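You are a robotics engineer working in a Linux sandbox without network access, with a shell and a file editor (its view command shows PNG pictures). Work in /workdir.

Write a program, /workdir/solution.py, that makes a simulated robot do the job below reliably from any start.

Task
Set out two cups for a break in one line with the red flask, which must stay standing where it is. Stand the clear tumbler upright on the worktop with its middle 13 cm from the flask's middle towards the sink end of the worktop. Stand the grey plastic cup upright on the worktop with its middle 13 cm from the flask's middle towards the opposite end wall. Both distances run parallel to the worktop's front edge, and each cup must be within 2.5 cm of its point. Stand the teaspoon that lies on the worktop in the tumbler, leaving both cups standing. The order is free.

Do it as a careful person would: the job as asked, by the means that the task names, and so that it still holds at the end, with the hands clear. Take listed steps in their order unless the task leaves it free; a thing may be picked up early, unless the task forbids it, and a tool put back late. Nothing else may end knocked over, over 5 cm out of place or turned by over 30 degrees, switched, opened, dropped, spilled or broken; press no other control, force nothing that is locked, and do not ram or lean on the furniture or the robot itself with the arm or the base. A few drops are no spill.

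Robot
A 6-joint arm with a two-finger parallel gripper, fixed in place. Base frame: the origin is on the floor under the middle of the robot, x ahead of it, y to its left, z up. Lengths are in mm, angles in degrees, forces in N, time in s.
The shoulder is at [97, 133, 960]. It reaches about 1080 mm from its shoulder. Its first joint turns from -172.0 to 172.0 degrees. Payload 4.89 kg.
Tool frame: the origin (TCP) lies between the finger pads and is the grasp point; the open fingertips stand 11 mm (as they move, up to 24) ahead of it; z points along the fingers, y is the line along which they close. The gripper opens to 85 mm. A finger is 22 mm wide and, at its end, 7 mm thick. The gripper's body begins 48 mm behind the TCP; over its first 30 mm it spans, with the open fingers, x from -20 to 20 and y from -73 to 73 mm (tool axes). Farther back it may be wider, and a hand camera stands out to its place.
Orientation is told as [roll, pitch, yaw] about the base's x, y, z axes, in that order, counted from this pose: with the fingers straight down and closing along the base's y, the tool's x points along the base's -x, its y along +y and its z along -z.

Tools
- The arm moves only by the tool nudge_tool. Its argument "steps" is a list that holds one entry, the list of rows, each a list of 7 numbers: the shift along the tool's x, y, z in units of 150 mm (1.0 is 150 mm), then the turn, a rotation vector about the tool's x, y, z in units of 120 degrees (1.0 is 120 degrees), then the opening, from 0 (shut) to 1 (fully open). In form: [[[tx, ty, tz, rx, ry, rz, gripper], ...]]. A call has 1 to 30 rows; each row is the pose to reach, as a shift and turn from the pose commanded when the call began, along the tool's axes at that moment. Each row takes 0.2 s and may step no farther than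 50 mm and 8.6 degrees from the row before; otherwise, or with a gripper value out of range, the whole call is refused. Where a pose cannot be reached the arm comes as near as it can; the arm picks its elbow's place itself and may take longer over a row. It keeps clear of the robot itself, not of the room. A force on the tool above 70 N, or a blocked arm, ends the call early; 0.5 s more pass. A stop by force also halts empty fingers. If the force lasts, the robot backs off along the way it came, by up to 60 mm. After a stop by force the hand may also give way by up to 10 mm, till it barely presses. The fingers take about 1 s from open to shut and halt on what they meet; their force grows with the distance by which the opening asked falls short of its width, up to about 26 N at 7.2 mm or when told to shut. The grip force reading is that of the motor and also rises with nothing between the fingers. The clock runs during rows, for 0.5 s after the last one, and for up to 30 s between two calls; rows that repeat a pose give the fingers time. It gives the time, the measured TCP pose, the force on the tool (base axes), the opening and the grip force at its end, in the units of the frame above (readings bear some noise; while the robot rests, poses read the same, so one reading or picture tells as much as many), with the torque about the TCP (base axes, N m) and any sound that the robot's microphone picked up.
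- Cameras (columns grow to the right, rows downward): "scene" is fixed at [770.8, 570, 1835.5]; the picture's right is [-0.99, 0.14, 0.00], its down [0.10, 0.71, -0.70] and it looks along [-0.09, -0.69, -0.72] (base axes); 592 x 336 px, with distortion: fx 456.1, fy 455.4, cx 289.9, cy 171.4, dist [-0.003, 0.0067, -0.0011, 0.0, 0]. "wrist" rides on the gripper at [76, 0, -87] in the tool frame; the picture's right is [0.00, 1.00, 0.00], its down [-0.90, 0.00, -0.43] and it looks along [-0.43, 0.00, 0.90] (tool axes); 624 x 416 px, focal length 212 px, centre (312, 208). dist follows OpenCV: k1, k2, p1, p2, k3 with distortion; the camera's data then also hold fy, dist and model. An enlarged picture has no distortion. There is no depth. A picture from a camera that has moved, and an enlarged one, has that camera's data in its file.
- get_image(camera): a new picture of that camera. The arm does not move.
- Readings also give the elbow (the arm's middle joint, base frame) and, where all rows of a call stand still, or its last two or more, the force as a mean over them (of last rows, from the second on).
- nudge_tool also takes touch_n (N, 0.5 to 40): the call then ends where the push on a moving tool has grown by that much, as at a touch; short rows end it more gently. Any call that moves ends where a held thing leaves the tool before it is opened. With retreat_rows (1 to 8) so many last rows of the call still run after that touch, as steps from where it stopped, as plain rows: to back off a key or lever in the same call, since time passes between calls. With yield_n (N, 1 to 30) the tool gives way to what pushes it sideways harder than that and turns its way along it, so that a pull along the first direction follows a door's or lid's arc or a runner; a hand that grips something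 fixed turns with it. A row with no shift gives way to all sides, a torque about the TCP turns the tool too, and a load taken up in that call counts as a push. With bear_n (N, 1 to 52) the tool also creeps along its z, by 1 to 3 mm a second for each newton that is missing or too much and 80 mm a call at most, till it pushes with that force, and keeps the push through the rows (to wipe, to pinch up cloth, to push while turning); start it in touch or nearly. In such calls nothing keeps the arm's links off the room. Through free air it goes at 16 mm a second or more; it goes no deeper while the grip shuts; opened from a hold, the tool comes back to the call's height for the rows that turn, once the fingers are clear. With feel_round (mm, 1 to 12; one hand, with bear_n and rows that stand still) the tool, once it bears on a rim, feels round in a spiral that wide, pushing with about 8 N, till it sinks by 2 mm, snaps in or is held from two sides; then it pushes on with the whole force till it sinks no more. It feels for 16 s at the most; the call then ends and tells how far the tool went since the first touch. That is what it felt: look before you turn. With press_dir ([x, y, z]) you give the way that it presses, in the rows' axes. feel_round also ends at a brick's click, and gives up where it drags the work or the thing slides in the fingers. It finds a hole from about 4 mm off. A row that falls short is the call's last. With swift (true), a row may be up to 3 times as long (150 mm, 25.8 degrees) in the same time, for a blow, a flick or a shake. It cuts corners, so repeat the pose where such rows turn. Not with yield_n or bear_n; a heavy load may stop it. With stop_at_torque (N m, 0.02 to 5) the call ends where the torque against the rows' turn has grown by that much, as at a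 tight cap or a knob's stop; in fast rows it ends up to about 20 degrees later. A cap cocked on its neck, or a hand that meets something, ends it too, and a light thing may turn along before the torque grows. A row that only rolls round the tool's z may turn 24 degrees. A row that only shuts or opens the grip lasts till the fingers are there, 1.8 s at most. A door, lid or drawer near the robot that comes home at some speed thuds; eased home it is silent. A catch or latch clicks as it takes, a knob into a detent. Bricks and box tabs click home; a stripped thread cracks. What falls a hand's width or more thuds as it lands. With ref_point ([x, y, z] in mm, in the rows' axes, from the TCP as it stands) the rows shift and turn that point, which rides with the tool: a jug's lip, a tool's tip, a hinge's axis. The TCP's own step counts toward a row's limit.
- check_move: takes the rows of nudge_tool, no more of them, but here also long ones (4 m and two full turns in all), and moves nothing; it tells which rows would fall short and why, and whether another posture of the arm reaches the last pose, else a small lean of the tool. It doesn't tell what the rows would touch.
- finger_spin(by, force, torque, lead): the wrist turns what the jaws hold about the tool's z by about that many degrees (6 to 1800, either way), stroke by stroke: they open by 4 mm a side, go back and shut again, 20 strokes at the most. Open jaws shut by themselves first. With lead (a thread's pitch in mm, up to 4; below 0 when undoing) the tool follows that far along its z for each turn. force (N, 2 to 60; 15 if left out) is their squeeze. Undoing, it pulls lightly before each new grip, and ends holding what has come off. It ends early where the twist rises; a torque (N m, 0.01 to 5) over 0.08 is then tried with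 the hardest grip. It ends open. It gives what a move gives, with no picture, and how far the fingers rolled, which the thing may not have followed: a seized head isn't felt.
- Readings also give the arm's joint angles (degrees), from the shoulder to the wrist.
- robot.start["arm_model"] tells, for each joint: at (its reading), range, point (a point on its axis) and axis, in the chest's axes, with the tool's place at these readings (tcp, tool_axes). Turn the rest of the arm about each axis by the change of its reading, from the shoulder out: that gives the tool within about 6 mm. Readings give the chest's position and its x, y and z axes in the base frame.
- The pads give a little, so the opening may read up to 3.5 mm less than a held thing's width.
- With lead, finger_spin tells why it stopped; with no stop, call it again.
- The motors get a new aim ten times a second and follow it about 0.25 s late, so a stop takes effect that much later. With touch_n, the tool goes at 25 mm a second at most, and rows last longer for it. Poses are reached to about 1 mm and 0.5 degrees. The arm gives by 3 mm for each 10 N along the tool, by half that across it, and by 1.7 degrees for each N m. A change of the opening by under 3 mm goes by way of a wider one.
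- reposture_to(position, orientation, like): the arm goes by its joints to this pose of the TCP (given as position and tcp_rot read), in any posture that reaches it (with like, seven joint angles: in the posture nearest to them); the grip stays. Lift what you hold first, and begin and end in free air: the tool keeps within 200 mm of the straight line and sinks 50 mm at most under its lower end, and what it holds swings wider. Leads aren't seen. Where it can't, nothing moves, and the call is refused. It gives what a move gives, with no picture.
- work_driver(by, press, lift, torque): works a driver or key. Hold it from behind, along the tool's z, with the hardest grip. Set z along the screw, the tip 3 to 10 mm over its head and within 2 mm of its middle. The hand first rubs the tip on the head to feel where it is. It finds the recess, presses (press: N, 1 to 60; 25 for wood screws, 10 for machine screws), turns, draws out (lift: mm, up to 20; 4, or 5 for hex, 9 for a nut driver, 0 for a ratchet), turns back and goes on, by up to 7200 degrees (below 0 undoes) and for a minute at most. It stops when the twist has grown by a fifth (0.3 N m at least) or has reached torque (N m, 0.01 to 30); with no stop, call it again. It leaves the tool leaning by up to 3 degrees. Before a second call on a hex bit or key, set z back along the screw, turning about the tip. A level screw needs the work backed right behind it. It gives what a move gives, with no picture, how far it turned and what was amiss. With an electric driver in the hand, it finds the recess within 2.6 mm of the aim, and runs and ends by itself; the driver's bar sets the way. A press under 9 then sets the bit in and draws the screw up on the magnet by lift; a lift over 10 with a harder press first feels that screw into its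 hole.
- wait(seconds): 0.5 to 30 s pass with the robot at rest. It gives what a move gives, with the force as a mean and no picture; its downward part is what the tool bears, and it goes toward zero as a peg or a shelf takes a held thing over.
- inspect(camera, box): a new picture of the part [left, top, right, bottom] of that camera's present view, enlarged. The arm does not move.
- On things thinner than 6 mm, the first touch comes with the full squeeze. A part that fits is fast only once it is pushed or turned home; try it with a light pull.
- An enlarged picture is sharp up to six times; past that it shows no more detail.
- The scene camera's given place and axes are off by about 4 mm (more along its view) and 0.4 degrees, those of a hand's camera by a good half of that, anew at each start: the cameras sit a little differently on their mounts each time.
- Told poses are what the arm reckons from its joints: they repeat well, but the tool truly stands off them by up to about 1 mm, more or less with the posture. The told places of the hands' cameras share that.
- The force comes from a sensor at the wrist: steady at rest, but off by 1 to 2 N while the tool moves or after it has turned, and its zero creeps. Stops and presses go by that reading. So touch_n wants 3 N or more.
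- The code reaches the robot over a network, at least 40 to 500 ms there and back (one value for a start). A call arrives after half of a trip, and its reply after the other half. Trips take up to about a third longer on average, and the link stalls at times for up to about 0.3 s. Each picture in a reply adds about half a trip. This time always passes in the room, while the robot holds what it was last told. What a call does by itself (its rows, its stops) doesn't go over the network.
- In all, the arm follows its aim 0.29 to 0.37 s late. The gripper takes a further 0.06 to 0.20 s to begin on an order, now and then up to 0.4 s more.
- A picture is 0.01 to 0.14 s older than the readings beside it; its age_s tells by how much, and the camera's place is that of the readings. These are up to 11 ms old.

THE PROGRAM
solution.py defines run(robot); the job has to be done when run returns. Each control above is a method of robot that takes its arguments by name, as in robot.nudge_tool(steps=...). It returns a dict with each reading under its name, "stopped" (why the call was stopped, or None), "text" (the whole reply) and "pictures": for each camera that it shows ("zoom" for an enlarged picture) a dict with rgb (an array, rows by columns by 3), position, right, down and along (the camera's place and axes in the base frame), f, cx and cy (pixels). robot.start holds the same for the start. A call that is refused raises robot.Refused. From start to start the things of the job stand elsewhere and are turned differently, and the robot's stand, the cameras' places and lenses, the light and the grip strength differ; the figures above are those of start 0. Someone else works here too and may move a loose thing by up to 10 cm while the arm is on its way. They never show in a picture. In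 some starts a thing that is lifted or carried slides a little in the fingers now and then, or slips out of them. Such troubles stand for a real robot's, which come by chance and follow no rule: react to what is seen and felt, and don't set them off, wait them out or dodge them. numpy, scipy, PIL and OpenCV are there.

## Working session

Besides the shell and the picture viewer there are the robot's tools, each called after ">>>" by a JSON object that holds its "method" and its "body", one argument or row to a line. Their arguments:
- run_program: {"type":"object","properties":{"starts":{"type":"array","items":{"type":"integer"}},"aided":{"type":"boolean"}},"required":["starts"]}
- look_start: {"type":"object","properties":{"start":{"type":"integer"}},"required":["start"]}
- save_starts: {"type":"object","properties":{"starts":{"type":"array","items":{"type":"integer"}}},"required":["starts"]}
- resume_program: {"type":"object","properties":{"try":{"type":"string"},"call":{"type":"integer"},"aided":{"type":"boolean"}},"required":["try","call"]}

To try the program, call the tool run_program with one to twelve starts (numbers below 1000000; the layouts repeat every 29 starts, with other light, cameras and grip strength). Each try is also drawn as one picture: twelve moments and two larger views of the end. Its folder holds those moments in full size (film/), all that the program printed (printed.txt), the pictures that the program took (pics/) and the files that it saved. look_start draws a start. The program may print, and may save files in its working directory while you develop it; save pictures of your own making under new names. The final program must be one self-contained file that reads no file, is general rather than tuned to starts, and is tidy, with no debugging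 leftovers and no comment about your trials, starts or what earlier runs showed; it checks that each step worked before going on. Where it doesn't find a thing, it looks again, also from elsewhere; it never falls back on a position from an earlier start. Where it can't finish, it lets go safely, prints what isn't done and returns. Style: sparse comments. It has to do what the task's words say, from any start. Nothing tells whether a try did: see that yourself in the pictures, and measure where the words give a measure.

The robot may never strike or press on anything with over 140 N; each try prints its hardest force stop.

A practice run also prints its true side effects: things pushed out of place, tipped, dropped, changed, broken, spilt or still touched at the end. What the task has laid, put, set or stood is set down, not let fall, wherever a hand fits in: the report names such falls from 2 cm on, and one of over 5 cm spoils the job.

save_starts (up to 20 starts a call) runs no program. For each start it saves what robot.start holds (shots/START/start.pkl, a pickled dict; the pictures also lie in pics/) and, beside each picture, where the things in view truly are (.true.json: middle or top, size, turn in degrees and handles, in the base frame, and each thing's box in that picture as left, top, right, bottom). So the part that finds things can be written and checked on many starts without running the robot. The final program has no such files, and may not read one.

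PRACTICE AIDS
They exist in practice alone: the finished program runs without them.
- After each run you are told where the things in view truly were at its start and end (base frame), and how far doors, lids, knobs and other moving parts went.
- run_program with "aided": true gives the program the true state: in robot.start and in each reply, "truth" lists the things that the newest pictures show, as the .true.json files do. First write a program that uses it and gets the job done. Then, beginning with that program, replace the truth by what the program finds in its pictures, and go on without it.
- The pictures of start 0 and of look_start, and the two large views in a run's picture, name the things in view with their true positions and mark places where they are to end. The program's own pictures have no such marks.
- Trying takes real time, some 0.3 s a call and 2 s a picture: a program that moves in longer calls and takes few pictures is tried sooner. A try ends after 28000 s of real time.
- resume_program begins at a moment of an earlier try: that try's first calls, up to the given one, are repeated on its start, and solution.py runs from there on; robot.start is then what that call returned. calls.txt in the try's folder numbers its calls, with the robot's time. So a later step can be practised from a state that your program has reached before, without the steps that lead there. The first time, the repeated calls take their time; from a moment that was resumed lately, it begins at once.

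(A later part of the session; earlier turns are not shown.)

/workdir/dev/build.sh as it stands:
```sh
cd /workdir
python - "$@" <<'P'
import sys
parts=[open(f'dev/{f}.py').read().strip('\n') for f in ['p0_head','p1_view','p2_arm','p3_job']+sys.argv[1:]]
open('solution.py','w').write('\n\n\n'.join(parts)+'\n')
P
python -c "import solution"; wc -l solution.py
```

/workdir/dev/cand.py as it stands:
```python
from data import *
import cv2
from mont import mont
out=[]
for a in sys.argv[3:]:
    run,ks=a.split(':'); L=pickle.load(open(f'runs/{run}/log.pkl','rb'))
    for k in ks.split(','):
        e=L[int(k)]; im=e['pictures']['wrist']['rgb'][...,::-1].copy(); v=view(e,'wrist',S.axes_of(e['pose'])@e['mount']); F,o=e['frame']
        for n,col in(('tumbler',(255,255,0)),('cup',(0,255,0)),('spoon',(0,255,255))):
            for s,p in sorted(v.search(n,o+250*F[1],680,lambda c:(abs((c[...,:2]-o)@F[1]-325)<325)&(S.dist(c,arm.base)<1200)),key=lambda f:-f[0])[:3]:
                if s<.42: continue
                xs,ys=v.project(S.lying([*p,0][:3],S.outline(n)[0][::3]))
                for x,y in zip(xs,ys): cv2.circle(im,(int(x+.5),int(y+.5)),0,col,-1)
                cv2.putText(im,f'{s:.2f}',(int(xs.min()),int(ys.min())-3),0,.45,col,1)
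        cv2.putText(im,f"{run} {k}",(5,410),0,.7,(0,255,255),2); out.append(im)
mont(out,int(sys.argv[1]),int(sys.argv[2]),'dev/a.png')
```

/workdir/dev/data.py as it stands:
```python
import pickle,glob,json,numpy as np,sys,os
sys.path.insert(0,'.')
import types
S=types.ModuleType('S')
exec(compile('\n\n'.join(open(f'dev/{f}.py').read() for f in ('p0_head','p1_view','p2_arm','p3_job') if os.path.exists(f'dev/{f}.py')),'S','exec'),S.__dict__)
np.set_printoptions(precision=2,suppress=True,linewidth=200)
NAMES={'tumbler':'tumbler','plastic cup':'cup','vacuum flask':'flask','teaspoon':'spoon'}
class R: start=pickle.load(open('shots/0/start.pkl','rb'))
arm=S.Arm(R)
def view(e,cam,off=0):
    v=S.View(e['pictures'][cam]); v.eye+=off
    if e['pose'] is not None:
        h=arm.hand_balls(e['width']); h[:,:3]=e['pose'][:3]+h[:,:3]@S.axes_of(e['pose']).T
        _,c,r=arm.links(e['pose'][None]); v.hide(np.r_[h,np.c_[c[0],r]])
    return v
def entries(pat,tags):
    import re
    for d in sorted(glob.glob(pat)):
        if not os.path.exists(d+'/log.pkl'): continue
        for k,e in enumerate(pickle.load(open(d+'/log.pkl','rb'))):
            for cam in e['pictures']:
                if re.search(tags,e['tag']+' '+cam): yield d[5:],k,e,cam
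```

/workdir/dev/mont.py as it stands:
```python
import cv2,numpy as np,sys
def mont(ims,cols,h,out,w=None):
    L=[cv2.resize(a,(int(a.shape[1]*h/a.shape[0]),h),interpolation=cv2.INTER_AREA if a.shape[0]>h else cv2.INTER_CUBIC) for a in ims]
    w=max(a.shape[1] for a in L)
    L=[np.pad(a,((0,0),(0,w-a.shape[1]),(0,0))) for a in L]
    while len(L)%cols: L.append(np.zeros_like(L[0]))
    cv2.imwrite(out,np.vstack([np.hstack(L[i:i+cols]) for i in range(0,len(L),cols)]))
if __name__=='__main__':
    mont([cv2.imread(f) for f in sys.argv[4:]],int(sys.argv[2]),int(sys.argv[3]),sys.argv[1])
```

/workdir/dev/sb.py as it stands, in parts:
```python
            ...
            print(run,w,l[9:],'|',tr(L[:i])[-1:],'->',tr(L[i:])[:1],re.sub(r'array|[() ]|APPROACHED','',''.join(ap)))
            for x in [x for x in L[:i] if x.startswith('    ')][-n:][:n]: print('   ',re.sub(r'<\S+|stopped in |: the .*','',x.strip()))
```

```bash
cd /workdir; bash dev/build.sh logger
```

```text
1157 solution.py
```

>>> {"method": "run_program", "body": {
  "starts": [7,30,32,33,34,44,46,41],
  "aided": true
}}

```text
start 7: the program ran to its end; ended at 172 s after 71 calls; force stops 0; side effects: none; picture: runs/008_start7/film.png
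truly, at the start (base frame, mm): tumbler middle [757.0, -127.0, 896.0], turned 127.0 degrees; right worktop top [402.0, -783.0, 850.0], turned -135.0 degrees; plastic cup middle [530.0, -230.0, 900.0], turned 120.0 degrees; teaspoon middle [647.0, -286.0, 857.0], turned 175.0 degrees; glass top [757.0, -127.0, 862.0], turned 127.0 degrees; vacuum flask middle [828.0, -303.0, 976.0], turned -135.0 degrees; flask cup middle [828.0, -303.0, 1082.0], turned -135.0 degrees
truly, at the end (base frame, mm): tumbler middle [921.0, -214.0, 896.0], turned 75.0 degrees; plastic cup middle [740.0, -396.0, 900.0], turned -163.0 degrees; teaspoon middle [929.0, -227.0, 918.0], turned 151.0 degrees; vacuum flask middle [828.0, -303.0, 976.0], turned -135.0 degrees; flask cup middle [828.0, -303.0, 1082.0], turned -135.0 degrees
[2] move:cup [1] move:cup [1] move:tumbler [1] stand_spoon [2] None cpu 29
1 x the held thing slipped out of the fingers

start 30: the program ran to its end; ended at 139 s after 58 calls; force stops 0; side effects: none; picture: runs/008_start30/film.png
truly, at the start (base frame, mm): tumbler middle [688.0, -156.0, 896.0], turned 61.0 degrees; right worktop top [508.0, -748.0, 850.0], turned -135.0 degrees; plastic cup middle [493.0, -490.0, 900.0], turned 179.0 degrees; teaspoon middle [568.0, -329.0, 857.0], turned 96.0 degrees; vacuum flask middle [951.0, -359.0, 976.0], turned -135.0 degrees; dish rack middle [339.0, -735.0, 913.0], turned -135.0 degrees
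truly, at the end (base frame, mm): tumbler middle [1048.0, -270.0, 896.0], turned 34.0 degrees; right worktop top [508.0, -748.0, 850.0], turned -135.0 degrees; plastic cup middle [861.0, -453.0, 900.0], turned -119.0 degrees; teaspoon middle [1057.0, -279.0, 917.0], turned 137.0 degrees; vacuum flask middle [951.0, -359.0, 976.0], turned -135.0 degrees; flask cup middle [951.0, -359.0, 1082.0], turned -135.0 degrees
[3] move:cup [1] move:tumbler [2] stand_spoon [1] None cpu 25

start 32: the program ran to its end; ended at 138 s after 54 calls; force stops 0; side effects: none; picture: runs/008_start32/film.png
truly, at the start (base frame, mm): tumbler middle [729.0, -230.0, 896.0], turned 66.0 degrees; right worktop top [402.0, -783.0, 850.0], turned -135.0 degrees; plastic cup middle [215.0, -520.0, 900.0], turned -122.0 degrees; teaspoon middle [613.0, -153.0, 857.0], turned 82.0 degrees; glass top [729.0, -230.0, 862.0], turned 66.0 degrees; vacuum flask middle [535.0, -430.0, 976.0], turned -135.0 degrees
truly, at the end (base frame, mm): tumbler middle [628.0, -341.0, 896.0], turned 14.0 degrees; right worktop top [402.0, -783.0, 850.0], turned -135.0 degrees; plastic cup middle [445.0, -524.0, 900.0], turned -120.0 degrees; teaspoon middle [637.0, -350.0, 918.0], turned 135.0 degrees; vacuum flask middle [535.0, -430.0, 976.0], turned -135.0 degrees; flask cup middle [535.0, -430.0, 1082.0], turned -135.0 degrees
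[2] move:cup [1] move:tumbler [1] stand_spoon [1] None cpu 21

start 33: the program ran to its end; ended at 140 s after 58 calls; force stops 0; side effects: none; picture: runs/008_start33/film.png
truly, at the start (base frame, mm): tumbler middle [747.0, -240.0, 896.0], turned 105.0 degrees; right worktop top [437.0, -748.0, 850.0], turned -135.0 degrees; plastic cup middle [488.0, -540.0, 900.0], turned 149.0 degrees; teaspoon middle [591.0, -191.0, 857.0], turned -142.0 degrees; vacuum flask middle [845.0, -360.0, 976.0], turned -135.0 degrees; flask cup middle [845.0, -360.0, 1082.0], turned -135.0 degrees
truly, at the end (base frame, mm): tumbler middle [939.0, -271.0, 896.0], turned 70.0 degrees; right worktop top [437.0, -748.0, 850.0], turned -135.0 degrees; plastic cup middle [754.0, -454.0, 900.0], turned -151.0 degrees; teaspoon middle [948.0, -279.0, 917.0], turned 143.0 degrees; vacuum flask middle [845.0, -360.0, 976.0], turned -135.0 degrees; flask cup middle [845.0, -360.0, 1082.0], turned -135.0 degrees
[2] move:cup [2] move:tumbler [2] stand_spoon [1] None cpu 25

start 34: the program ran to its end; ended at 168 s after 65 calls; force stops 0; side effects: none; picture: runs/008_start34/film.png
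truly, at the start (base frame, mm): tumbler middle [827.0, 57.0, 896.0], turned 85.0 degrees; right worktop top [472.0, -713.0, 850.0], turned -135.0 degrees; plastic cup middle [557.0, -594.0, 900.0], turned -10.0 degrees; teaspoon middle [554.0, -266.0, 857.0], turned 12.0 degrees; glass top [827.0, 57.0, 862.0], turned 85.0 degrees; vacuum flask middle [859.0, -634.0, 976.0], turned -135.0 degrees; dish rack middle [272.0, -775.0, 913.0], turned -135.0 degrees
truly, at the end (base frame, mm): tumbler middle [959.0, -544.0, 896.0], turned 39.0 degrees; right worktop top [472.0, -713.0, 850.0], turned -135.0 degrees; plastic cup middle [773.0, -729.0, 900.0], turned 28.0 degrees; teaspoon middle [968.0, -553.0, 917.0], turned 140.0 degrees; glass top [959.0, -544.0, 862.0], turned 39.0 degrees; vacuum flask middle [859.0, -634.0, 976.0], turned -135.0 degrees; flask cup middle [859.0, -634.0, 1082.0], turned -135.0 degrees
[3] move:cup [4] move:tumbler [2] stand_spoon [1] None cpu 31

start 44: the program ran to its end; ended at 197 s after 76 calls; force stops 0; side effects: none; picture: runs/008_start44/film.png
truly, at the start (base frame, mm): tumbler middle [698.0, -51.0, 896.0], turned 59.0 degrees; right worktop top [437.0, -748.0, 850.0], turned -135.0 degrees; plastic cup middle [638.0, -462.0, 900.0], turned -70.0 degrees; teaspoon middle [723.0, -243.0, 857.0], turned 28.0 degrees; vacuum flask middle [896.0, -460.0, 976.0], turned -135.0 degrees; dish rack middle [331.0, -716.0, 913.0], turned -135.0 degrees
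truly, at the end (base frame, mm): tumbler middle [993.0, -370.0, 896.0], turned 17.0 degrees; plastic cup middle [808.0, -552.0, 900.0], turned 2.0 degrees; teaspoon middle [1004.0, -377.0, 917.0], turned 139.0 degrees; vacuum flask middle [896.0, -460.0, 976.0], turned -135.0 degrees; flask cup middle [896.0, -460.0, 1082.0], turned -135.0 degrees
[2] move:cup [2] move:cup [3] move:tumbler [2] stand_spoon [1] None cpu 35
1 x the held thing slipped out of the fingers

start 46: the program ran to its end; ended at 158 s after 56 calls; force stops 0; side effects: none; picture: runs/008_start46/film.png
truly, at the start (base frame, mm): tumbler middle [844.0, -74.0, 896.0], turned 50.0 degrees; right worktop top [472.0, -783.0, 850.0], turned -135.0 degrees; plastic cup middle [481.0, -513.0, 900.0], turned 148.0 degrees; teaspoon middle [605.0, -376.0, 857.0], turned 102.0 degrees; vacuum flask middle [900.0, -298.0, 976.0], turned -135.0 degrees
truly, at the end (base frame, mm): tumbler middle [998.0, -211.0, 896.0], turned -2.0 degrees; plastic cup middle [811.0, -393.0, 900.0], turned -146.0 degrees; teaspoon middle [1007.0, -220.0, 917.0], turned 137.0 degrees; vacuum flask middle [900.0, -298.0, 976.0], turned -135.0 degrees; flask cup middle [900.0, -298.0, 1082.0], turned -135.0 degrees
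[2] move:cup [1] move:tumbler [2] stand_spoon [1] None cpu 23

start 41: the program ran to its end; ended at 243 s after 99 calls; force stops 0; side effects: none; picture: runs/008_start41/film.png
truly, at the start (base frame, mm): tumbler middle [673.0, -224.0, 896.0], turned -158.0 degrees; plastic cup middle [466.0, -398.0, 900.0], turned -54.0 degrees; teaspoon middle [588.0, -416.0, 857.0], turned -130.0 degrees; vacuum flask middle [668.0, -440.0, 976.0], turned -135.0 degrees; flask cup middle [668.0, -440.0, 1082.0], turned -135.0 degrees
truly, at the end (base frame, mm): tumbler middle [755.0, -350.0, 896.0], turned -133.0 degrees; right worktop top [402.0, -783.0, 850.0], turned -135.0 degrees; plastic cup middle [576.0, -534.0, 900.0], turned -82.0 degrees; teaspoon middle [761.0, -364.0, 918.0], turned 144.0 degrees; vacuum flask middle [668.0, -440.0, 976.0], turned -135.0 degrees; flask cup middle [668.0, -440.0, 1082.0], turned -135.0 degrees
[2] move:cup [2] shift_spoon [9] move:tumbler [3] stand_spoon [1] None cpu 57
```

```bash
cd /workdir; export OMP_NUM_THREADS=1 OPENBLAS_NUM_THREADS=1; sed -n '/STEP shift/,/STEP stand/p' runs/008_start41/trace.txt | grep -v 'go<survey' | sed 's/<[a-z_<]*//; s/stopped in //; s/: the force.*//' | cut -c1-215 | head -60; grep -h 'HELD\|STANDING' runs/008*/trace.txt | sed 's/STANDING \([0-9.]*\).*/ST \1|/' | tr '\n' ' '; python dev/cand.py 3 300 008_start41:9,10,11,12,13,14
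```

```text
STEP shift_spoon {'flask': ([670, -442], 2.4), 'tumbler': ([671, -223], 1.6), 'cup': ([575, -535], 1.5), 'spoon': ([586, -419, 229], 3.6)} rack [-370.   95.] 45.017809308992014 301.53190251641007
    25 take_spoon 56.8 3  [504.1, -324.6, 1180.1] [-0.1, -20.2, -45.0] F [-0.6, 0.1, 0.0] w 25.5 0.0   
    26 go 61.1 16  [575.1, -413.0, 1057.8] [-9.3, -29.9, 38.6] F [-1.0, 1.5, 4.1] w 25.5 0.1   
LOOK 9 approach {'tumbler': [673, -224, 896, -158, 0], 'cup': [576, -534, 900, -82, 0], 'spoon': [588, -416, 857, -130, 0], 'flask': [668, -440, 976, -135, 0]}
GLANCE spoon {'flask': ([670, -442], 2.4), 'tumbler': ([671, -223], 1.6), 'cup': ([575, -535], 1.5), 'spoon': ([588, -417, 232], 1.5)}
    28 go 64.2 8  [576.5, -412.4, 998.1] [-9.0, -29.7, 41.2] F [-1.3, 1.7, 4.5] w 25.5 0.0   
LOOK 10 approach {'tumbler': [673, -224, 896, -158, 0], 'cup': [576, -534, 900, -82, 0], 'spoon': [588, -416, 857, -130, 0], 'flask': [668, -440, 976, -135, 0]}
GLANCE spoon {'flask': ([670, -442], 2.4), 'tumbler': ([671, -223], 1.6), 'cup': ([575, -535], 1.5), 'spoon': ([588, -417, 230], 0.8)}
APPROACHED (array([ 591.8, -405.7,  878. ,   35. ,   30. ,   -8. ]), array([-15., -15., -30.,  -8.]), array([ 493.2, -368.5,  240. ]))
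    30 take_spoon 69.9 24 6 [591.9, -405.9, 886.2] [-9.3, -29.3, 39.9] F [0.3, 0.3, -0.2] w 25.5 0.0   
    31 take_spoon 72.3 15 4 [591.9, -406.4, 879.1] [-9.3, -29.3, 39.8] F [-0.1, -0.2, 0.7] w 25.5 0.1 row 9
    32 take_spoon 73.8 4  [591.9, -405.4, 878.9] [-9.3, -30.0, 39.3] F [0.2, -0.7, 2.7] w 25.5 0.1   
    33 take_spoon 75.6 3  [591.9, -404.3, 879.4] [-9.3, -30.0, 39.3] F [0.3, 0.0, 0.9] w 7.3 30.1   
    34 take_spoon 77.7 7  [577.4, -412.1, 923.6] [-9.0, -29.7, 39.6] F [0.2, -0.3, -0.4] w 7.3 30.0   
    35 carry 80.2 8  [481.6, -365.0, 923.6] [-9.5, -29.6, 49.7] F [0.0, -0.1, 0.0] w 7.3 29.9   
    36 set_down 83.1 11 4 [495.4, -357.1, 889.3] [-9.2, -30.0, 49.5] F [-0.1, 0.0, 0.3] w 7.3 30.1   
    37 set_down 85.6 17 4 [495.6, -357.2, 879.2] [-9.2, -30.0, 49.5] F [-0.5, -0.1, 0.4] w 7.3 29.8 row 10
    38 release 87.3 3  [495.7, -357.2, 879.2] [-8.7, -29.7, 49.3] F [-0.2, 0.0, 0.1] w 26.0 0.1   
    39 release 89.5 8  [482.5, -365.0, 925.1] [-8.7, -29.7, 49.3] F [-0.3, 0.3, -0.5] w 26.0 0.1   
    40 survey 91.6 3  [482.4, -365.1, 924.9] [-8.9, -29.5, 49.4] F [-0.1, -0.2, -0.4] w 85.1 0.0   
LOOK 11 survey {'tumbler': [673, -224, 896, -158, 0], 'cup': [576, -534, 900, -82, 0], 'spoon': [491, -367, 857, -132, 18], 'flask': [668, -440, 976, -135, 0]}
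WEIGH ['spoon'] {'flask': [0.95], 'tumbler': [0.9, 0.55, 0.53], 'cup': [0.97, 0.42, 0.36], 'spoon': [0.45, 0.4, 0.38]}
LOOK 12 survey {'tumbler': [673, -224, 896, -158, 0], 'cup': [576, -534, 900, -82, 0], 'spoon': [491, -367, 857, -132, 18], 'flask': [668, -440, 976, -135, 0]}
WEIGH ['spoon'] {'flask': [0.95], 'tumbler': [0.82, 0.57, 0.56], 'cup': [0.94, 0.36, 0.33], 'spoon': [0.49, 0.46, 0.45]}
LOOK 13 survey {'tumbler': [673, -224, 896, -158, 0], 'cup': [576, -534, 900, -82, 0], 'spoon': [491, -367, 857, -132, 18], 'flask': [668, -440, 976, -135, 0]}
WEIGH ['spoon'] {'flask': [0.77], 'tumbler': [0.88, 0.54, 0.45], 'cup': [0.94, 0.35, 0.33], 'spoon': [0.42, 0.41, 0.41]}
LOOK 14 survey {'tumbler': [673, -224, 896, -158, 0], 'cup': [576, -534, 900, -82, 0], 'spoon': [491, -367, 857, -132, 18], 'flask': [668, -440, 976, -135, 0]}
WEIGH ['spoon'] {'flask': [0.77], 'tumbler': [0.88, 0.88, 0.54], 'cup': [0.95, 0.46, 0.43], 'spoon': [0.38, 0.36, 0.34]}
LOOK 15 survey {'tumbler': [673, -224, 896, -158, 0], 'cup': [576, -534, 900, -82, 0], 'spoon': [491, -367, 857, -132, 18], 'flask': [668, -440, 976, -135, 0]}
WEIGH ['spoon'] {'flask': [0.99], 'tumbler': [0.9, 0.44, 0.34], 'cup': [0.36, 0.2, 0.18], 'spoon': [0.4, 0.31, 0.27]}
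LOOK 16 survey {'tumbler': [673, -224, 896, -158, 0], 'cup': [576, -534, 900, -82, 0], 'spoon': [491, -367, 857, -132, 18], 'flask': [668, -440, 976, -135, 0]}
WEIGH ['spoon'] {'flask': [0.97], 'tumbler': [0.5, 0.42, 0.34], 'cup': [0.88, 0.47, 0.47], 'spoon': [0.6, 0.3, 0.27]}
LOOK 17 survey {'tumbler': [673, -224, 896, -158, 0], 'cup': [576, -534, 900, -82, 0], 'spoon': [491, -367, 857, -132, 18], 'flask': [668, -440, 976, -135, 0]}
WEIGH ['spoon'] {'flask': [0.56], 'tumbler': [0.44, 0.4, 0.4], 'cup': [0.97, 0.4, 0.39], 'spoon': [0.32, 0.28, 0.27]}
LOOK 18 survey {'tumbler': [673, -224, 896, -158, 0], 'cup': [576, -534, 900, -82, 0], 'spoon': [491, -367, 857, -132, 18], 'flask': [668, -440, 976, -135, 0]}
WEIGH ['spoon'] {'flask': [1.0], 'tumbler': [0.42, 0.42, 0.41], 'cup': [0.2, 0.18, 0.17], 'spoon': [0.43, 0.41, 0.4]}
LOOK 19 survey {'tumbler': [673, -224, 896, -158, 0], 'cup': [576, -534, 900, -82, 0], 'spoon': [491, -367, 857, -132, 18], 'flask': [668, -440, 976, -135, 0]}
WEIGH ['spoon'] {'flask': [0.85], 'tumbler': [0.54, 0.36, 0.35], 'cup': [0.96, 0.89, 0.32], 'spoon': [0.4, 0.29, 0.23]}
WEIGH [] {'flask': [0.85], 'tumbler': [0.54, 0.36, 0.35], 'cup': [0.96, 0.89, 0.32], 'spoon': [0.4, 0.29, 0.23]}
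STEP move:tumbler {'flask': ([664, -442], 4.7), 'tumbler': ([670, -224], 2.9), 'cup': ([575, -535], 1.5), 'spoon': ([488, -369, 226], 3.6)} rack [-370.   95.] 45.017809308992014 297.3430542092845
    59 go 155.0 18  [669.4, -222.2, 1036.3] [0.1, -4.6, -31.8] F [0.5, -1.6, -3.7] w 85.1 0.1   
LOOK 20 approach {'tumbler': [673, -224, 896, -158, 0], 'cup': [576, -534, 900, -82, 0], 'spoon': [491, -367, 857, -132, 18], 'flask': [668, -440, 976, -135, 0]}
GLANCE tumbler {'flask': ([664, -442], 4.7), 'tumbler': ([672, -224], 1.2), 'cup': ([575, -535], 1.5), 'spoon': ([488, -369, 226], 3.6)}
    61 go 157.4 5  [670.3, -223.4, 974.8] [0.0, -5.2, -31.8] F [1.0, -1.3, -4.0] w 85.1 0.0   
LOOK 21 approach {'tumbler': [673, -224, 896, -158, 0], 'cup': [576, -534, 900, -82, 0], 'spoon': [491, -367, 857, -132, 18], 'flask': [668, -440, 976, -135, 0]}
GLANCE tumbler {'flask': ([664, -442], 4.7), 'tumbler': ([672, -224], 1.2), 'cup': ([575, -535], 1.5), 'spoon': ([488, -369, 226], 3.6)}
APPROACHED (array([ 671.6, -223.7,  927. ,  -31.7,    5. ,    0. ]),)
    63 move_cup 159.1 4  [670.4, -223.5, 974.6] [0.0, -5.2, -31.8] F [0.8, -1.6, -4.0] w 85.1 0.1   
    64 move_cup 162.4 13 5 [672.0, -223.2, 927.3] [0.0, -4.9, -31.6] F [-0.1, 0.3, 0.1] w 85.1 0.0   
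    65 move_cup 164.1 3  [672.0, -223.3, 927.6] [0.0, -4.9, -31.6] F [-0.3, -0.4, 0.7] w 78.1 30.6   
    66 move_cup 166.0 6  [672.0, -224.2, 958.3] [0.0, -4.9, -31.6] F [-0.5, 0.5, -2.4] w 77.6 31.1   
    67 carry 169.6 13  [755.2, -349.2, 959.4] [-0.2, -5.0, -6.7] F [-0.3, 1.2, -1.7] w 77.6 30.7   
    68 set_down 171.7 7 4 [755.5, -349.6, 939.0] [0.3, -4.9, -6.2] F [-0.1, 0.1, -2.2] w 77.6 31.4   
    69 set_down 174.3 18 4 [754.7, -350.0, 927.9] [0.2, -4.9, -6.2] F [0.0, -0.4, -2.0] w 77.6 30.6 row 11
    70 release 175.8 3  [754.7, -350.0, 927.9] [0.2, -4.9, -6.2] F [0.1, -0.2, -0.1] w 85.1 0.1   
    71 release 177.9 7  [753.6, -349.9, 975.8] [0.2, -4.9, -6.2] F [0.6, -0.5, -0.8] w 85.1 0.0   
LOOK 22 survey {'tumbler': [756, -350, 896, -133, 0], 'cup': [576, -534, 900, -82, 0], 'spoon': [491, -367, 857, -132, 18], 'flask': [668, -440, 976, -135, 0]}
WEIGH ['spoon'] {'flask': [0.91], 'tumbler': [0.84, 0.52, 0.52], 'cup': [0.97, 0.36, 0.33], 'spoon': [0.52, 0.44, 0.44]}
LOOK 23 survey {'tumbler': [756, -350, 896, -133, 0], 'cup': [576, -534, 900, -82, 0], 'spoon': [491, -367, 857, -132, 18], 'flask': [668, -440, 976, -135, 0]}
WEIGH ['spoon'] {'flask': [0.95], 'tumbler': [0.55, 0.48, 0.43], 'cup': [0.95, 0.31, 0.27], 'spoon': [0.49, 0.46, 0.44]}
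HELD [-13.  70.   0.] 0.71 [-18.6  69.   -2. ] HELD [-18.6  69.   -2. ] 0.75 [-16.8  73.9   3.1] ST 0.91| HELD [-13.  70.   0.] 0.65 [-17.4  67.7  -1.3] HELD [-17.4  67.7  -1.3] 0.71 [-17.6  70.   -1. ] ST 0.94| HELD [-13.  70.   0.] 0.68 [-14.6  71.6  -1.3] HELD [-14.6  71.6  -1.3] 0.78 [-16.2  73.7  -1.8] ST 0.88| HELD [-13.  70.   0.] 0.81 [-15.   72.9   0. ] HELD [-15.   72.9   0. ] 0.7 [-12.4  68.3  -2.5] ST 0.81| HELD [-13.  70.   0.] 0.55 [-12.8  59.8  -0.2] HELD [-12.8  59.8  -0.2] 0.49 [-20.8  48.1   0.5] HELD [-20.8  48.1   0.5] 0.45 [-15.5  50.3   4.7] ST 0.87| HELD [-13.  70.   0.] 0.73 [-15.4  73.3   0.2] HELD [-15.4  73.3   0.2] 0.62 [-15.9  69.9   2. ] ST 0.7| HELD [-13.  70.   0.] 0.58 [-18.2  63.4  -0.5] HELD [-18.2  63.4  -0.5] 0.74 [-15.   73.6   3.2] ST 0.76| HELD [-13.  70.   0.] 0.62 [-17.4  59.9   1.9] HELD [-17.4  59.9   1.9] 0.51 [-18.6  54.7   1.8] ST 0.83| ST 0.86| 
```

View /workdir/dev/a.png

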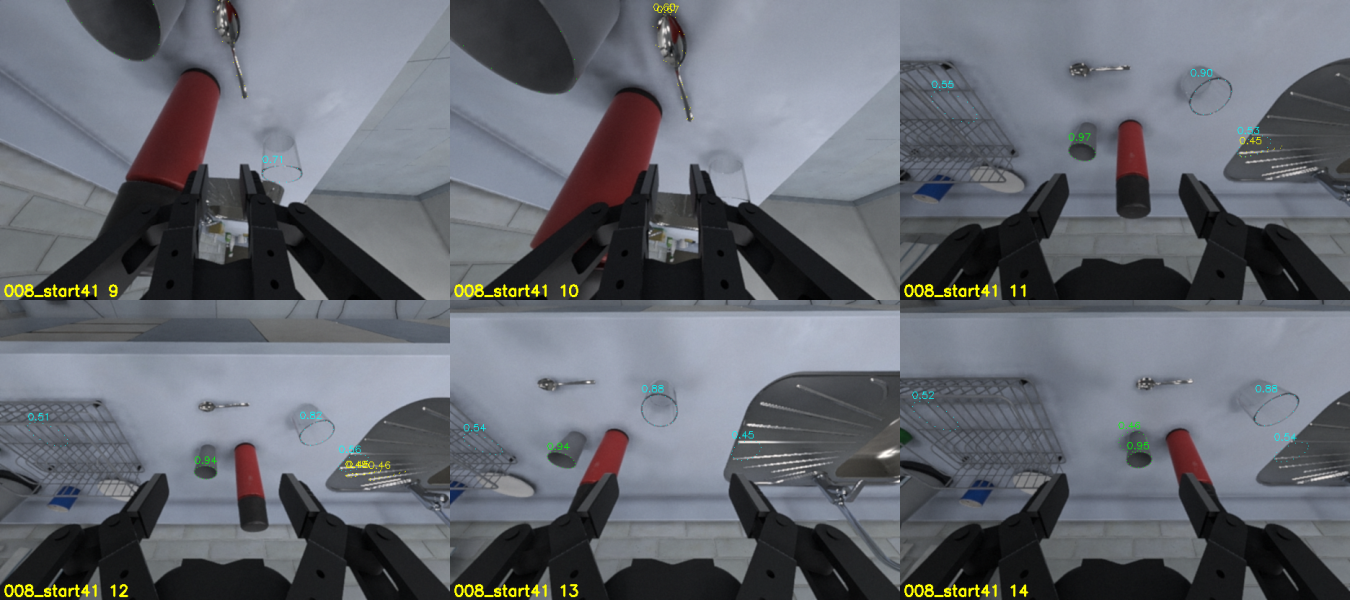

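```bash
cd /workdir && cat dev/p0_head.py dev/p1_view.py
```

```text
"""Set the tumbler and the plastic cup out beside the flask and stand the teaspoon in the tumbler.

Lengths are in mm and angles in degrees. A hand pose is [x, y, z, heading, tilt, roll]:
a positive tilt swings the fingers from straight down towards the heading.
"""
from collections import namedtuple
from copy import deepcopy
from functools import lru_cache, partial

import cv2
import numpy as np
from scipy import ndimage
from scipy.spatial.transform import Rotation

Round = namedtuple("Round", "rim height")
Hold = namedtuple("Hold", "name origin load")

TOP = 850.0
DEPTH = 650.0
RACK = np.array([420.0, 320.0, 130.0])
SHAPES = {"flask": Round(38, 265), "tumbler": Round(39.5, 92), "cup": Round(36.5, 100)}
CUPS = ("tumbler", "cup")
GOOD_MATCH = {"flask": 0.5, "tumbler": 0.56, "cup": 0.7, "spoon": 0.5}
GLASS_FLOOR = 12.0
SPACING = 130.0
TOLERANCE = 25.0
OPEN = 85.0
SPOON_GAP = 26.0
SPOON_STYLE = (-18, 0, 20, 0)
CARRY = 32.0
OVERVIEW = TOP + 330
SEARCH_SPOTS = np.array([(190, 190), (-170, 190), (440, 230), (-380, 150), (0, 420), (300, 440), (-300, 420)])
PINCH = np.array([0, 0, 19.0])
HAND_CAMERA = np.array([76.0, 0, -87])
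DOWN = np.diag([-1.0, 1.0, -1.0])


class Setback(Exception):
    """A step did not work out; the job goes on from a fresh look."""


def unit(angle):
    a = np.radians(angle)
    return np.stack([np.cos(a), np.sin(a)], -1)


def bearing(v):
    return np.degrees(np.arctan2(v[..., 1], v[..., 0]))


def wrap(angle):
    return (angle + 180) % 360 - 180


def dist(a, b):
    return np.linalg.norm(np.asarray(a)[..., :2] - np.asarray(b)[..., :2], axis=-1)


def grid(*axes):
    return np.stack(np.meshgrid(*axes, indexing="ij"), -1).reshape(-1, len(axes)).astype(float)


def outside(a, b):
    """Signed distance from a corner, given the signed distances from its two faces."""
    return np.hypot(np.maximum(a, 0), np.maximum(b, 0)) + np.minimum(np.maximum(a, b), 0)


def axes_of(pose):
    pose = np.asarray(pose, float)
    angles = pose.reshape(-1, 6)[:, [4, 5, 3]] * [-1, 1, 1]
    return (Rotation.from_euler("yxz", angles, degrees=True).as_matrix() @ DOWN).reshape(pose.shape[:-1] + (3, 3))


def shifted(pose, up=0.0, back=0.0):
    out = np.array(pose, float)
    out[..., :3] += [0, 0, up] - back * axes_of(pose)[..., 2]
    return out


def spoon_spine(s):
    """Points of the spoon's middle line in its own frame; s runs from -70 (handle end) to 70 (tip)."""
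    s = np.asarray(s, float)
    return np.stack([s, 0 * s, np.interp(s, [-70, -55, -35, 0, 15, 25, 70], [1.5, 2, 4.5, 10.5, 13, 12, 9])], -1)


SPOON_BALLS = np.c_[spoon_spine([-62, -40, -18, 5, 35, 56]), [9, 9, 9, 9, 15, 15]]


def lying(place, points):
    """Spoon-frame points in the base frame, for a spoon lying at place [x, y, direction]."""
    place = np.asarray(place, float)[..., None, :]
    xy = place[..., :2] + points[:, :1] * unit(place[..., 2]) + points[:, 1:2] * unit(place[..., 2] + 90)
    return np.concatenate([xy, 0 * xy[..., :1] + TOP + points[:, 2:]], -1)


def overturned(place, points):
    """The same for a spoon that lies face down."""
    return lying(place, Rotation.from_euler("xy", [180, 4], degrees=True).apply(points - [0, 0, 7]) + [0, 0, 8])


def standing(place, points):
    """The same for a spoon that leans in a tumbler at place."""
    return lying(place, Rotation.from_euler("y", 54, degrees=True).apply(points - [0, 0, 7]) + [-13, 0, 67])


def pinched(grip, points):
    """Spoon-frame points in the tool frame, for a grip [station, angle from the fingers, depth]."""
    station, angle, depth = np.moveaxis(np.asarray(grip, float)[..., None, :], -1, 0)
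    x, y, z = np.moveaxis(points - spoon_spine(station), -1, 0)
    cos, sin = np.moveaxis(unit(angle), -1, 0)
    return PINCH + np.stack([x * sin + z * cos, -y, x * cos - z * sin + depth], -1)


def from_tool(pose, points):
    return pose[:3] + points @ axes_of(pose).T
def climb(score, start, spans, rounds=5):
    """Maximise score by ever finer grids around start; gives the best value and where it is."""
    best, spans = np.asarray(start, float), np.asarray(spans, float)
    for count in [7] + [5] * (rounds - 1):
        trials = best + grid(*[np.linspace(-s, s, count) for s in spans])
        values = score(trials)
        best, spans = trials[values.argmax()], spans * 0.4
    return values.max(), best


def best_of(fits):
    return max(fits, key=lambda fit: fit[0], default=(0.0, None))


def ring(radius, height, count=48):
    """Points on a level circle and their tangents."""
    angle = np.arange(count) * 360 / count
    return np.c_[radius * unit(angle), 0 * angle + height], np.c_[unit(angle + 90), 0 * angle]


@lru_cache
def spoon_outline(grow=0.0):
    """Points and tangents of the spoon's outline in its own frame: 24 on the bowl, then 24 on the handle."""
    turn = unit(np.linspace(-160, 160, 24))
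    s = np.tile(np.linspace(-66, 16, 12), 2)
    half = np.maximum(np.interp(s, [-60, -35, 0, 16], [4.8, 4.4, 2.8, 2]) + grow, 0) * np.repeat([-1, 1], 12)
    points = spoon_spine(np.r_[47 + (23 + grow) * turn[:, 0], s])
    points[:, 1] = np.r_[(14 + grow) * turn[:, 1], half]
    tangents = np.r_[unit(bearing(turn[:, ::-1] * [-23, 14])), unit(np.repeat([0, 180], 12))]
    return points, np.c_[tangents, np.zeros(48)]


def outline(name):
    return spoon_outline() if name == "spoon" else ring(SHAPES[name].rim - 1.2, SHAPES[name].height - 0.5)


def edge_field(gray, blur, floor, thin=False):
    """Edge direction as a double-angle vector, of length near 1 wherever the slope is well above floor."""
    gx, gy = (ndimage.gaussian_filter(gray, blur, order=order) for order in ((0, 1), (1, 0)))
    tensor = cv2.GaussianBlur(np.dstack([gx * gx - gy * gy, 2 * gx * gy, gx * gx + gy * gy]), (0, 0), blur)
    strength = ndimage.maximum_filter(tensor[..., 2], 7 if thin else 1)
    return tensor[..., :2] / (strength[..., None] + floor ** 2)


class View:
    """One picture, and how well a thing at a given place would explain it."""

    def __init__(self, picture):
        self.eye = np.array(picture["position"], float)
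        self.axes = np.array([picture["right"], picture["down"], picture["along"]])
        self.focal = np.array([picture["f"], picture.get("fy", picture["f"])])
        self.centre = np.array([picture["cx"], picture["cy"]]) - 0.5
        rgb = np.asarray(picture["rgb"], np.float32)
        if picture.get("dist") is not None:
            matrix = np.r_[np.c_[np.diag(self.focal), self.centre], [[0, 0, 1]]]
            maps = cv2.initUndistortRectifyMap(matrix, np.array(picture["dist"], float), None, matrix,
                                               rgb.shape[1::-1], cv2.CV_32FC1)
            rgb = cv2.remap(rgb, *maps, cv2.INTER_CUBIC, borderMode=cv2.BORDER_REPLICATE).clip(0, 255)
        self.colour = np.log(rgb + 12)
        self.gray = self.colour[..., 1:].mean(2)
        self.red = cv2.GaussianBlur(((self.colour[..., 0] - self.colour[..., 1:].max(2) - 0.15) / 0.3).clip(0, 1), (0, 0), 0.7)
        self.edges = edge_field(self.gray, 0.8, 0.02)
        self.clear = np.ones(self.gray.shape, np.float32)

    def hide(self, balls):
        """Mark the parts of the picture that the balls cover."""
        rows, cols = self.gray.shape
        pixels = grid(np.arange(1.5, rows, 4), np.arange(1.5, cols, 4))[:, ::-1]
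        rays = np.c_[(pixels - self.centre) / self.focal, np.ones(len(pixels))] @ self.axes
        rays /= np.linalg.norm(rays, axis=1, keepdims=True)
        to = balls[:, :3] - self.eye
        graze = np.sum(to ** 2, 1) - balls[:, 3] ** 2
        covered = ((rays @ to.T > np.sqrt(np.abs(graze))) & (graze > 0)).any(1)
        self.clear *= cv2.resize(np.float32(~covered).reshape(-1, (cols + 2) // 4), (cols, rows))

    def project(self, points):
        """Columns and rows of base-frame points."""
        local = np.float32(self.axes @ points.reshape(-1, 3).T - (self.axes @ self.eye)[:, None])
        depth = np.maximum(local[2], 1)
        return [(local[k] / depth * float(self.focal[k]) + float(self.centre[k])).reshape(points.shape[:-1]) for k in (0, 1)]

    def sample(self, image, points):
        cols, rows = (p.clip(-9, 999).reshape(-1, points.shape[-2]) for p in self.project(points))
        return cv2.remap(image, cols, rows, cv2.INTER_LINEAR).reshape(points.shape[:-1] + image.shape[2:])

    def shows(self, points):
        return self.sample(self.clear, points).mean(-1)

    def agreement(self, points, ahead, edges=None):
        """Per point, how well the picture's edge there runs towards the point ahead of it."""
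        dx, dy = np.subtract(self.project(ahead), self.project(points))
        edge = self.sample(self.edges if edges is None else edges, points)
        return (edge[..., 0] * (dy * dy - dx * dx) - edge[..., 1] * 2 * dx * dy) / (dx * dx + dy * dy + 1e-9)

    def plan(self, centre, half, height, cell=2.0):
        """Edges as seen from straight above, were they all at the given height; also each cell's place."""
        steps = np.arange(-half, half + cell, cell)
        x, y = np.meshgrid(centre[0] + steps, centre[1] + steps)
        cells = np.dstack([x, y, 0 * x + TOP + height])
        seen = cv2.erode(np.float32(self.sample(self.clear, cells) > 0.99), np.ones((9, 9)))
        return edge_field(self.sample(self.gray, cells), 0.9, 0.015) * seen[..., None], cells

    def proposals(self, name, centre, half, allowed):
        """The places whose surroundings look most like the thing's outline."""
        points, tangents = outline(name)
        edges, cells = self.plan(centre, half + 50, points[:, 2].mean())
        free = allowed(cells) & (dist(cells, centre) < half)
        if name == "spoon":
            on_handle = free & (np.linalg.norm(edges, axis=2) > 0.55)
            on_handle[1::2] = False
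            lines = np.c_[cells[on_handle][:, :2], bearing(edges[on_handle]) / 2 + 90]
            places = np.concatenate([lines + [0, 0, turn] for turn in (-6, 0, 6, 174, 180, 186)])
            scores = np.concatenate([[]] + [self.match_spoon(partial(lying, places[i:i + 2000]))
                                            for i in range(0, len(places), 2000)])
        else:
            col, row = np.round(points[:, :2] / 2 + 22).astype(int).T
            kernel = np.zeros((45, 45, 2), np.float32)
            kernel[row, col] = unit(2 * bearing(tangents) + 180) / len(points)
            scores = sum(cv2.filter2D(edges[..., k], -1, kernel[..., k]) for k in (0, 1))[free]
            places = cells[free][:, :2]
        places, found = places[np.argsort(-scores)[:np.sum(scores > 0.2)]], []
        while len(places) and len(found) < (30 if name == "spoon" else 10):
            found.append(places[0])
            places = places[(dist(places, places[0]) > 20) | (np.abs(wrap(places[:, 2:] - places[0, 2:])) > 40).any(1)]
        return found

    def fit_rim(self, name, near, span=8.0):
        points, tangents = outline(name)
        radius, height = SHAPES[name].rim, SHAPES[name].height

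        def match(shifts):
            at = points + np.c_[shifts, np.full(len(shifts), TOP)][:, None, :3]
            return self.agreement(at, at + tangents).mean(1)

        def match_band(shifts):
            """The glass rim is a dark band, whose two edges would each satisfy match."""
            shades = [self.sample(self.gray, ring(radius + step, height - 3)[0] + shifts[:, None])
                      for step in (-3.8, -1.3, -0.3, 2.2)]
            band = np.tanh((shades[0] - shades[1]) / 0.7) + np.tanh((shades[3] - shades[2]) / 0.7)
            return band.mean(1) + 0.3 * match(shifts)

        score, place = climb(match, near[:2], [span, span])
        fine = match_band if name == "tumbler" else match
        shift = climb(lambda s: fine(s) - 0.003 * (s[:, 2] - TOP) ** 2, [*place, TOP], [3.5, 3.5, 2.5])[1]
        score = max(score, match(shift[None])[0])
        inside, outside = (self.sample(self.colour, ring(radius + step, height)[0] + shift) for step in (-10, 8))
        darker = np.median((outside - inside).mean(1))
        tint = np.ptp(np.median(inside, 0) - np.median(self.colour[::8, ::8], (0, 1)))
        looks_right = np.interp(darker, [0.08, 0.2], [0.4, 1] if name == "cup" else [1, 0.4])
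        looks_right *= np.interp(tint, [0.25, 0.45], [1, 0.4 if name == "cup" else 1])
        return score * looks_right, shift[:2]

    def lacks(self, name, place):
        """Whether a cup's rim is plainly not at a place where it would be in view."""
        return self.fit_rim(name, place)[0] < self.shows(lying([*place, 0], outline(name)[0])) - 0.72

    def match_spoon(self, put):
        """Scores for spoon poses, where put takes spoon-frame points to the base frame for each pose."""
        points, tangents = spoon_outline()
        agreed = self.agreement(put(points), put(points + tangents))
        bowl = agreed[:, :24].reshape(-1, 4, 6).mean(2)
        shape = np.sqrt((bowl.mean(1) / 2 + bowl.min(1) / 2).clip(0.01) * agreed[:, 24:].mean(1).clip(0.01))
        inside, outside = (self.sample(self.gray, put(spoon_outline(grow)[0])) for grow in (-2.5, 3.5))
        stands_out = np.tanh(np.abs(outside - inside) / 0.3)
        return shape * (0.4 + 0.6 * np.sqrt(stands_out[:, :24].mean(1) * stands_out[:, 24:].reshape(-1, 2, 12).min(1).mean(1)))

    def stands_alone(self, put):
        """How far the spoon's area, and nothing around it, differs from the background."""
        around = self.sample(self.colour, put(spoon_outline(10)[0]))

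        def differs(colours):
            return np.interp(np.abs(colours - np.median(around, 0)).max(1), [0.1, 0.3], [0, 1]).mean()

        bowl = np.concatenate([spoon_outline(grow)[0][:24] for grow in (-3, -7)])
        parts = bowl, spoon_spine(np.arange(-66, 10, 4)), spoon_spine([-80, -86, -92])
        bowl, handle, beyond = (differs(self.sample(self.colour, put(part))) for part in parts)
        on_light = np.interp(np.percentile(self.gray[::8, ::8], 75) - np.median(around[:, 1:]), [0.35, 0.6], [1, 0.7])
        return max(min(bowl, handle) - differs(around), 0) * (1 - 0.6 * beyond) * on_light

    def fit_spoon(self, near):
        fits = []
        for rest in (lying, overturned):
            score, place = climb(lambda places: self.match_spoon(partial(rest, places)), near, [8, 8, 7], 4)
            fits.append((np.sqrt(score * self.stands_alone(partial(rest, place))), place))
        return best_of(fits)

    def fit_standing_spoon(self, tumbler):
        """A straight handle that leans on the rim, and a dark bowl on the tumbler's floor."""
        bare = np.median(self.sample(self.gray, ring(60, TOP)[0] + [*tumbler, 0]))

        def match(places):
            handle = standing(places, spoon_spine(np.arange(-66, 15, 6)))
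            run, ray = (v / np.linalg.norm(v, axis=1)[:, None] for v in (handle[:, 0] - handle[:, -1], handle[:, 7] - self.eye))
            side_on = np.interp(np.abs(np.sum(run * ray, 1)), [0.6, 0.9], [1, 0])
            straight = np.median(self.agreement(handle[:, 1:], handle[:, :-1]), 1)
            bowl = self.sample(self.gray, standing(places, np.r_[spoon_outline(-4)[0][:24], spoon_outline(-9)[0][:24]]))
            marked = np.interp(np.abs(bowl - bare), [0.1, 0.3], [0, 1]).mean(1)
            return np.sqrt(marked) * straight * side_on * self.shows(handle)

        places = [*tumbler, 0] + grid([-6, 0, 6], [-6, 0, 6], np.arange(0, 360, 4))
        return climb(match, places[match(places).argmax()], [4, 4, 4], 3)

    def fit_held_spoon(self, pose, expected):
        def match(grips):
            doubt = np.abs(grips - expected) @ [0.001, 0.001, 0.005]
            return self.match_spoon(lambda points: from_tool(pose, pinched(grips, points))) - doubt

        grips = grid(np.arange(-66, 20, 2), expected[1] + np.arange(-46, 25, 2), [0])
        return climb(match, grips[match(grips).argmax()], [3, 3, 3], 3)

    def match_flask(self, places, margin):
        """Red just inside the outline of the flask's band, and none just outside it."""
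        radius, low, high = SHAPES["flask"].rim, TOP + 11, TOP + 198
        facing = bearing(self.eye[:2] - places)[:, None]
        limb = np.degrees(np.arccos(np.minimum(radius / dist(places, self.eye), 1)))[:, None]
        around = np.r_[np.repeat([-1, 1], 10), np.tile(np.linspace(-0.7, 0.7, 10), 2)]
        heights = np.r_[np.tile(np.linspace(low + 15, high - 15, 10), 2), np.repeat([low, high], 10)]
        red = []
        for step in (-margin, margin):
            xy = places[:, None] + (radius + np.repeat([step, 0], 20))[:, None] * unit(facing + limb * around)
            z = heights + np.repeat([0, 0, -step, step], 10) * 1.5
            red.append(self.sample(self.red, np.dstack([xy, 0 * facing + z])))
        return (red[0] * (1 - red[1])).mean(1)

    def fit_flask(self, near):
        place = climb(lambda p: self.match_flask(p, 6) + self.match_flask(p, 2), near, [16, 16])[1]
        return self.match_flask(place[None], 6)[0], place

    def find_flask(self, centre, half):
        steps = np.arange(-half, half, 12)
        places = centre[:2] + grid(steps, steps)
        scores = np.concatenate([self.match_flask(part, 12) for part in np.array_split(places, 8)])
        return self.fit_flask(places[scores.argmax()])

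    def fit(self, name, near):
        if name == "flask":
            return self.fit_flask(near)
        return self.fit_spoon(near) if name == "spoon" else self.fit_rim(name, near)

    def search(self, name, centre, half, allowed):
        """Scores and places of whatever might be the thing."""
        if name == "flask":
            return [self.find_flask(centre, half)]
        return [self.fit(name, place) for place in self.proposals(name, centre, half, allowed)]

    def match_front(self, lines, origin):
        """Step from dark to light across lines [inward bearing, distance before origin] on the worktop."""
        inward, along = unit(lines[:, :1]), unit(lines[:, :1] + 90)
        xy = origin - lines[:, 1:, None] * inward + np.linspace(-650, 650, 40)[:, None] * along
        outer, inner = (np.dstack([xy + step * inward, 0 * xy[..., 0] + TOP]) for step in (-7, 7))
        step = np.tanh((self.sample(self.colour, inner) - self.sample(self.colour, outer))[..., 2] / 0.2)
        return (step * (self.sample(self.clear, inner) * self.sample(self.clear, outer) > 0.99)).mean(1)

    def match_rack(self, corners, frame):
        """Wires within the area of a rack with this near front corner, and bare worktop before and beside it."""
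        offsets = grid(np.arange(-186, 80, 12), np.arange(-54, RACK[1] - 40, 12))
        within = (offsets[:, 0] < 0) & (offsets[:, 1] > 0)
        points = np.c_[corners, np.full(len(corners), TOP + 10)][:, None] + np.c_[offsets @ frame, 0 * within]
        busy = cv2.blur(np.linalg.norm(edge_field(self.gray, 0.8, 0.035), axis=2), (3, 3))
        return 6 * (self.sample((np.minimum(busy, 0.32) - 0.16) * self.clear, points) * np.where(within, 1, -1)).mean(1)

    def mount_error(self, pose, edges):
        """How far the hand camera sits off its told place (tool axes), from where the open pads' edges show."""
        corners = np.array([(11, 49.5, -24), (11, 49.5, 7.8), (11, 42.7, 7.8), (-11, 42.9, 10), (-11, 42.9, -20)])
        sides = [np.linspace(a, b, 12)[2:-2] * [1, s, 1] for s in (-1, 1) for a, b in zip(corners, corners[1:])]
        points, ahead = (np.concatenate([side[part] for side in sides]) for part in (slice(-1), slice(1, None)))

        def match(errors):
            return self.agreement(*[from_tool(pose, p - errors[:, None]) for p in (points, ahead)], edges).mean(1)

        errors = grid(*[np.arange(-7, 7.1)] * 3)
        return climb(match, errors[match(errors).argmax()], [1, 1, 1], 4)
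```

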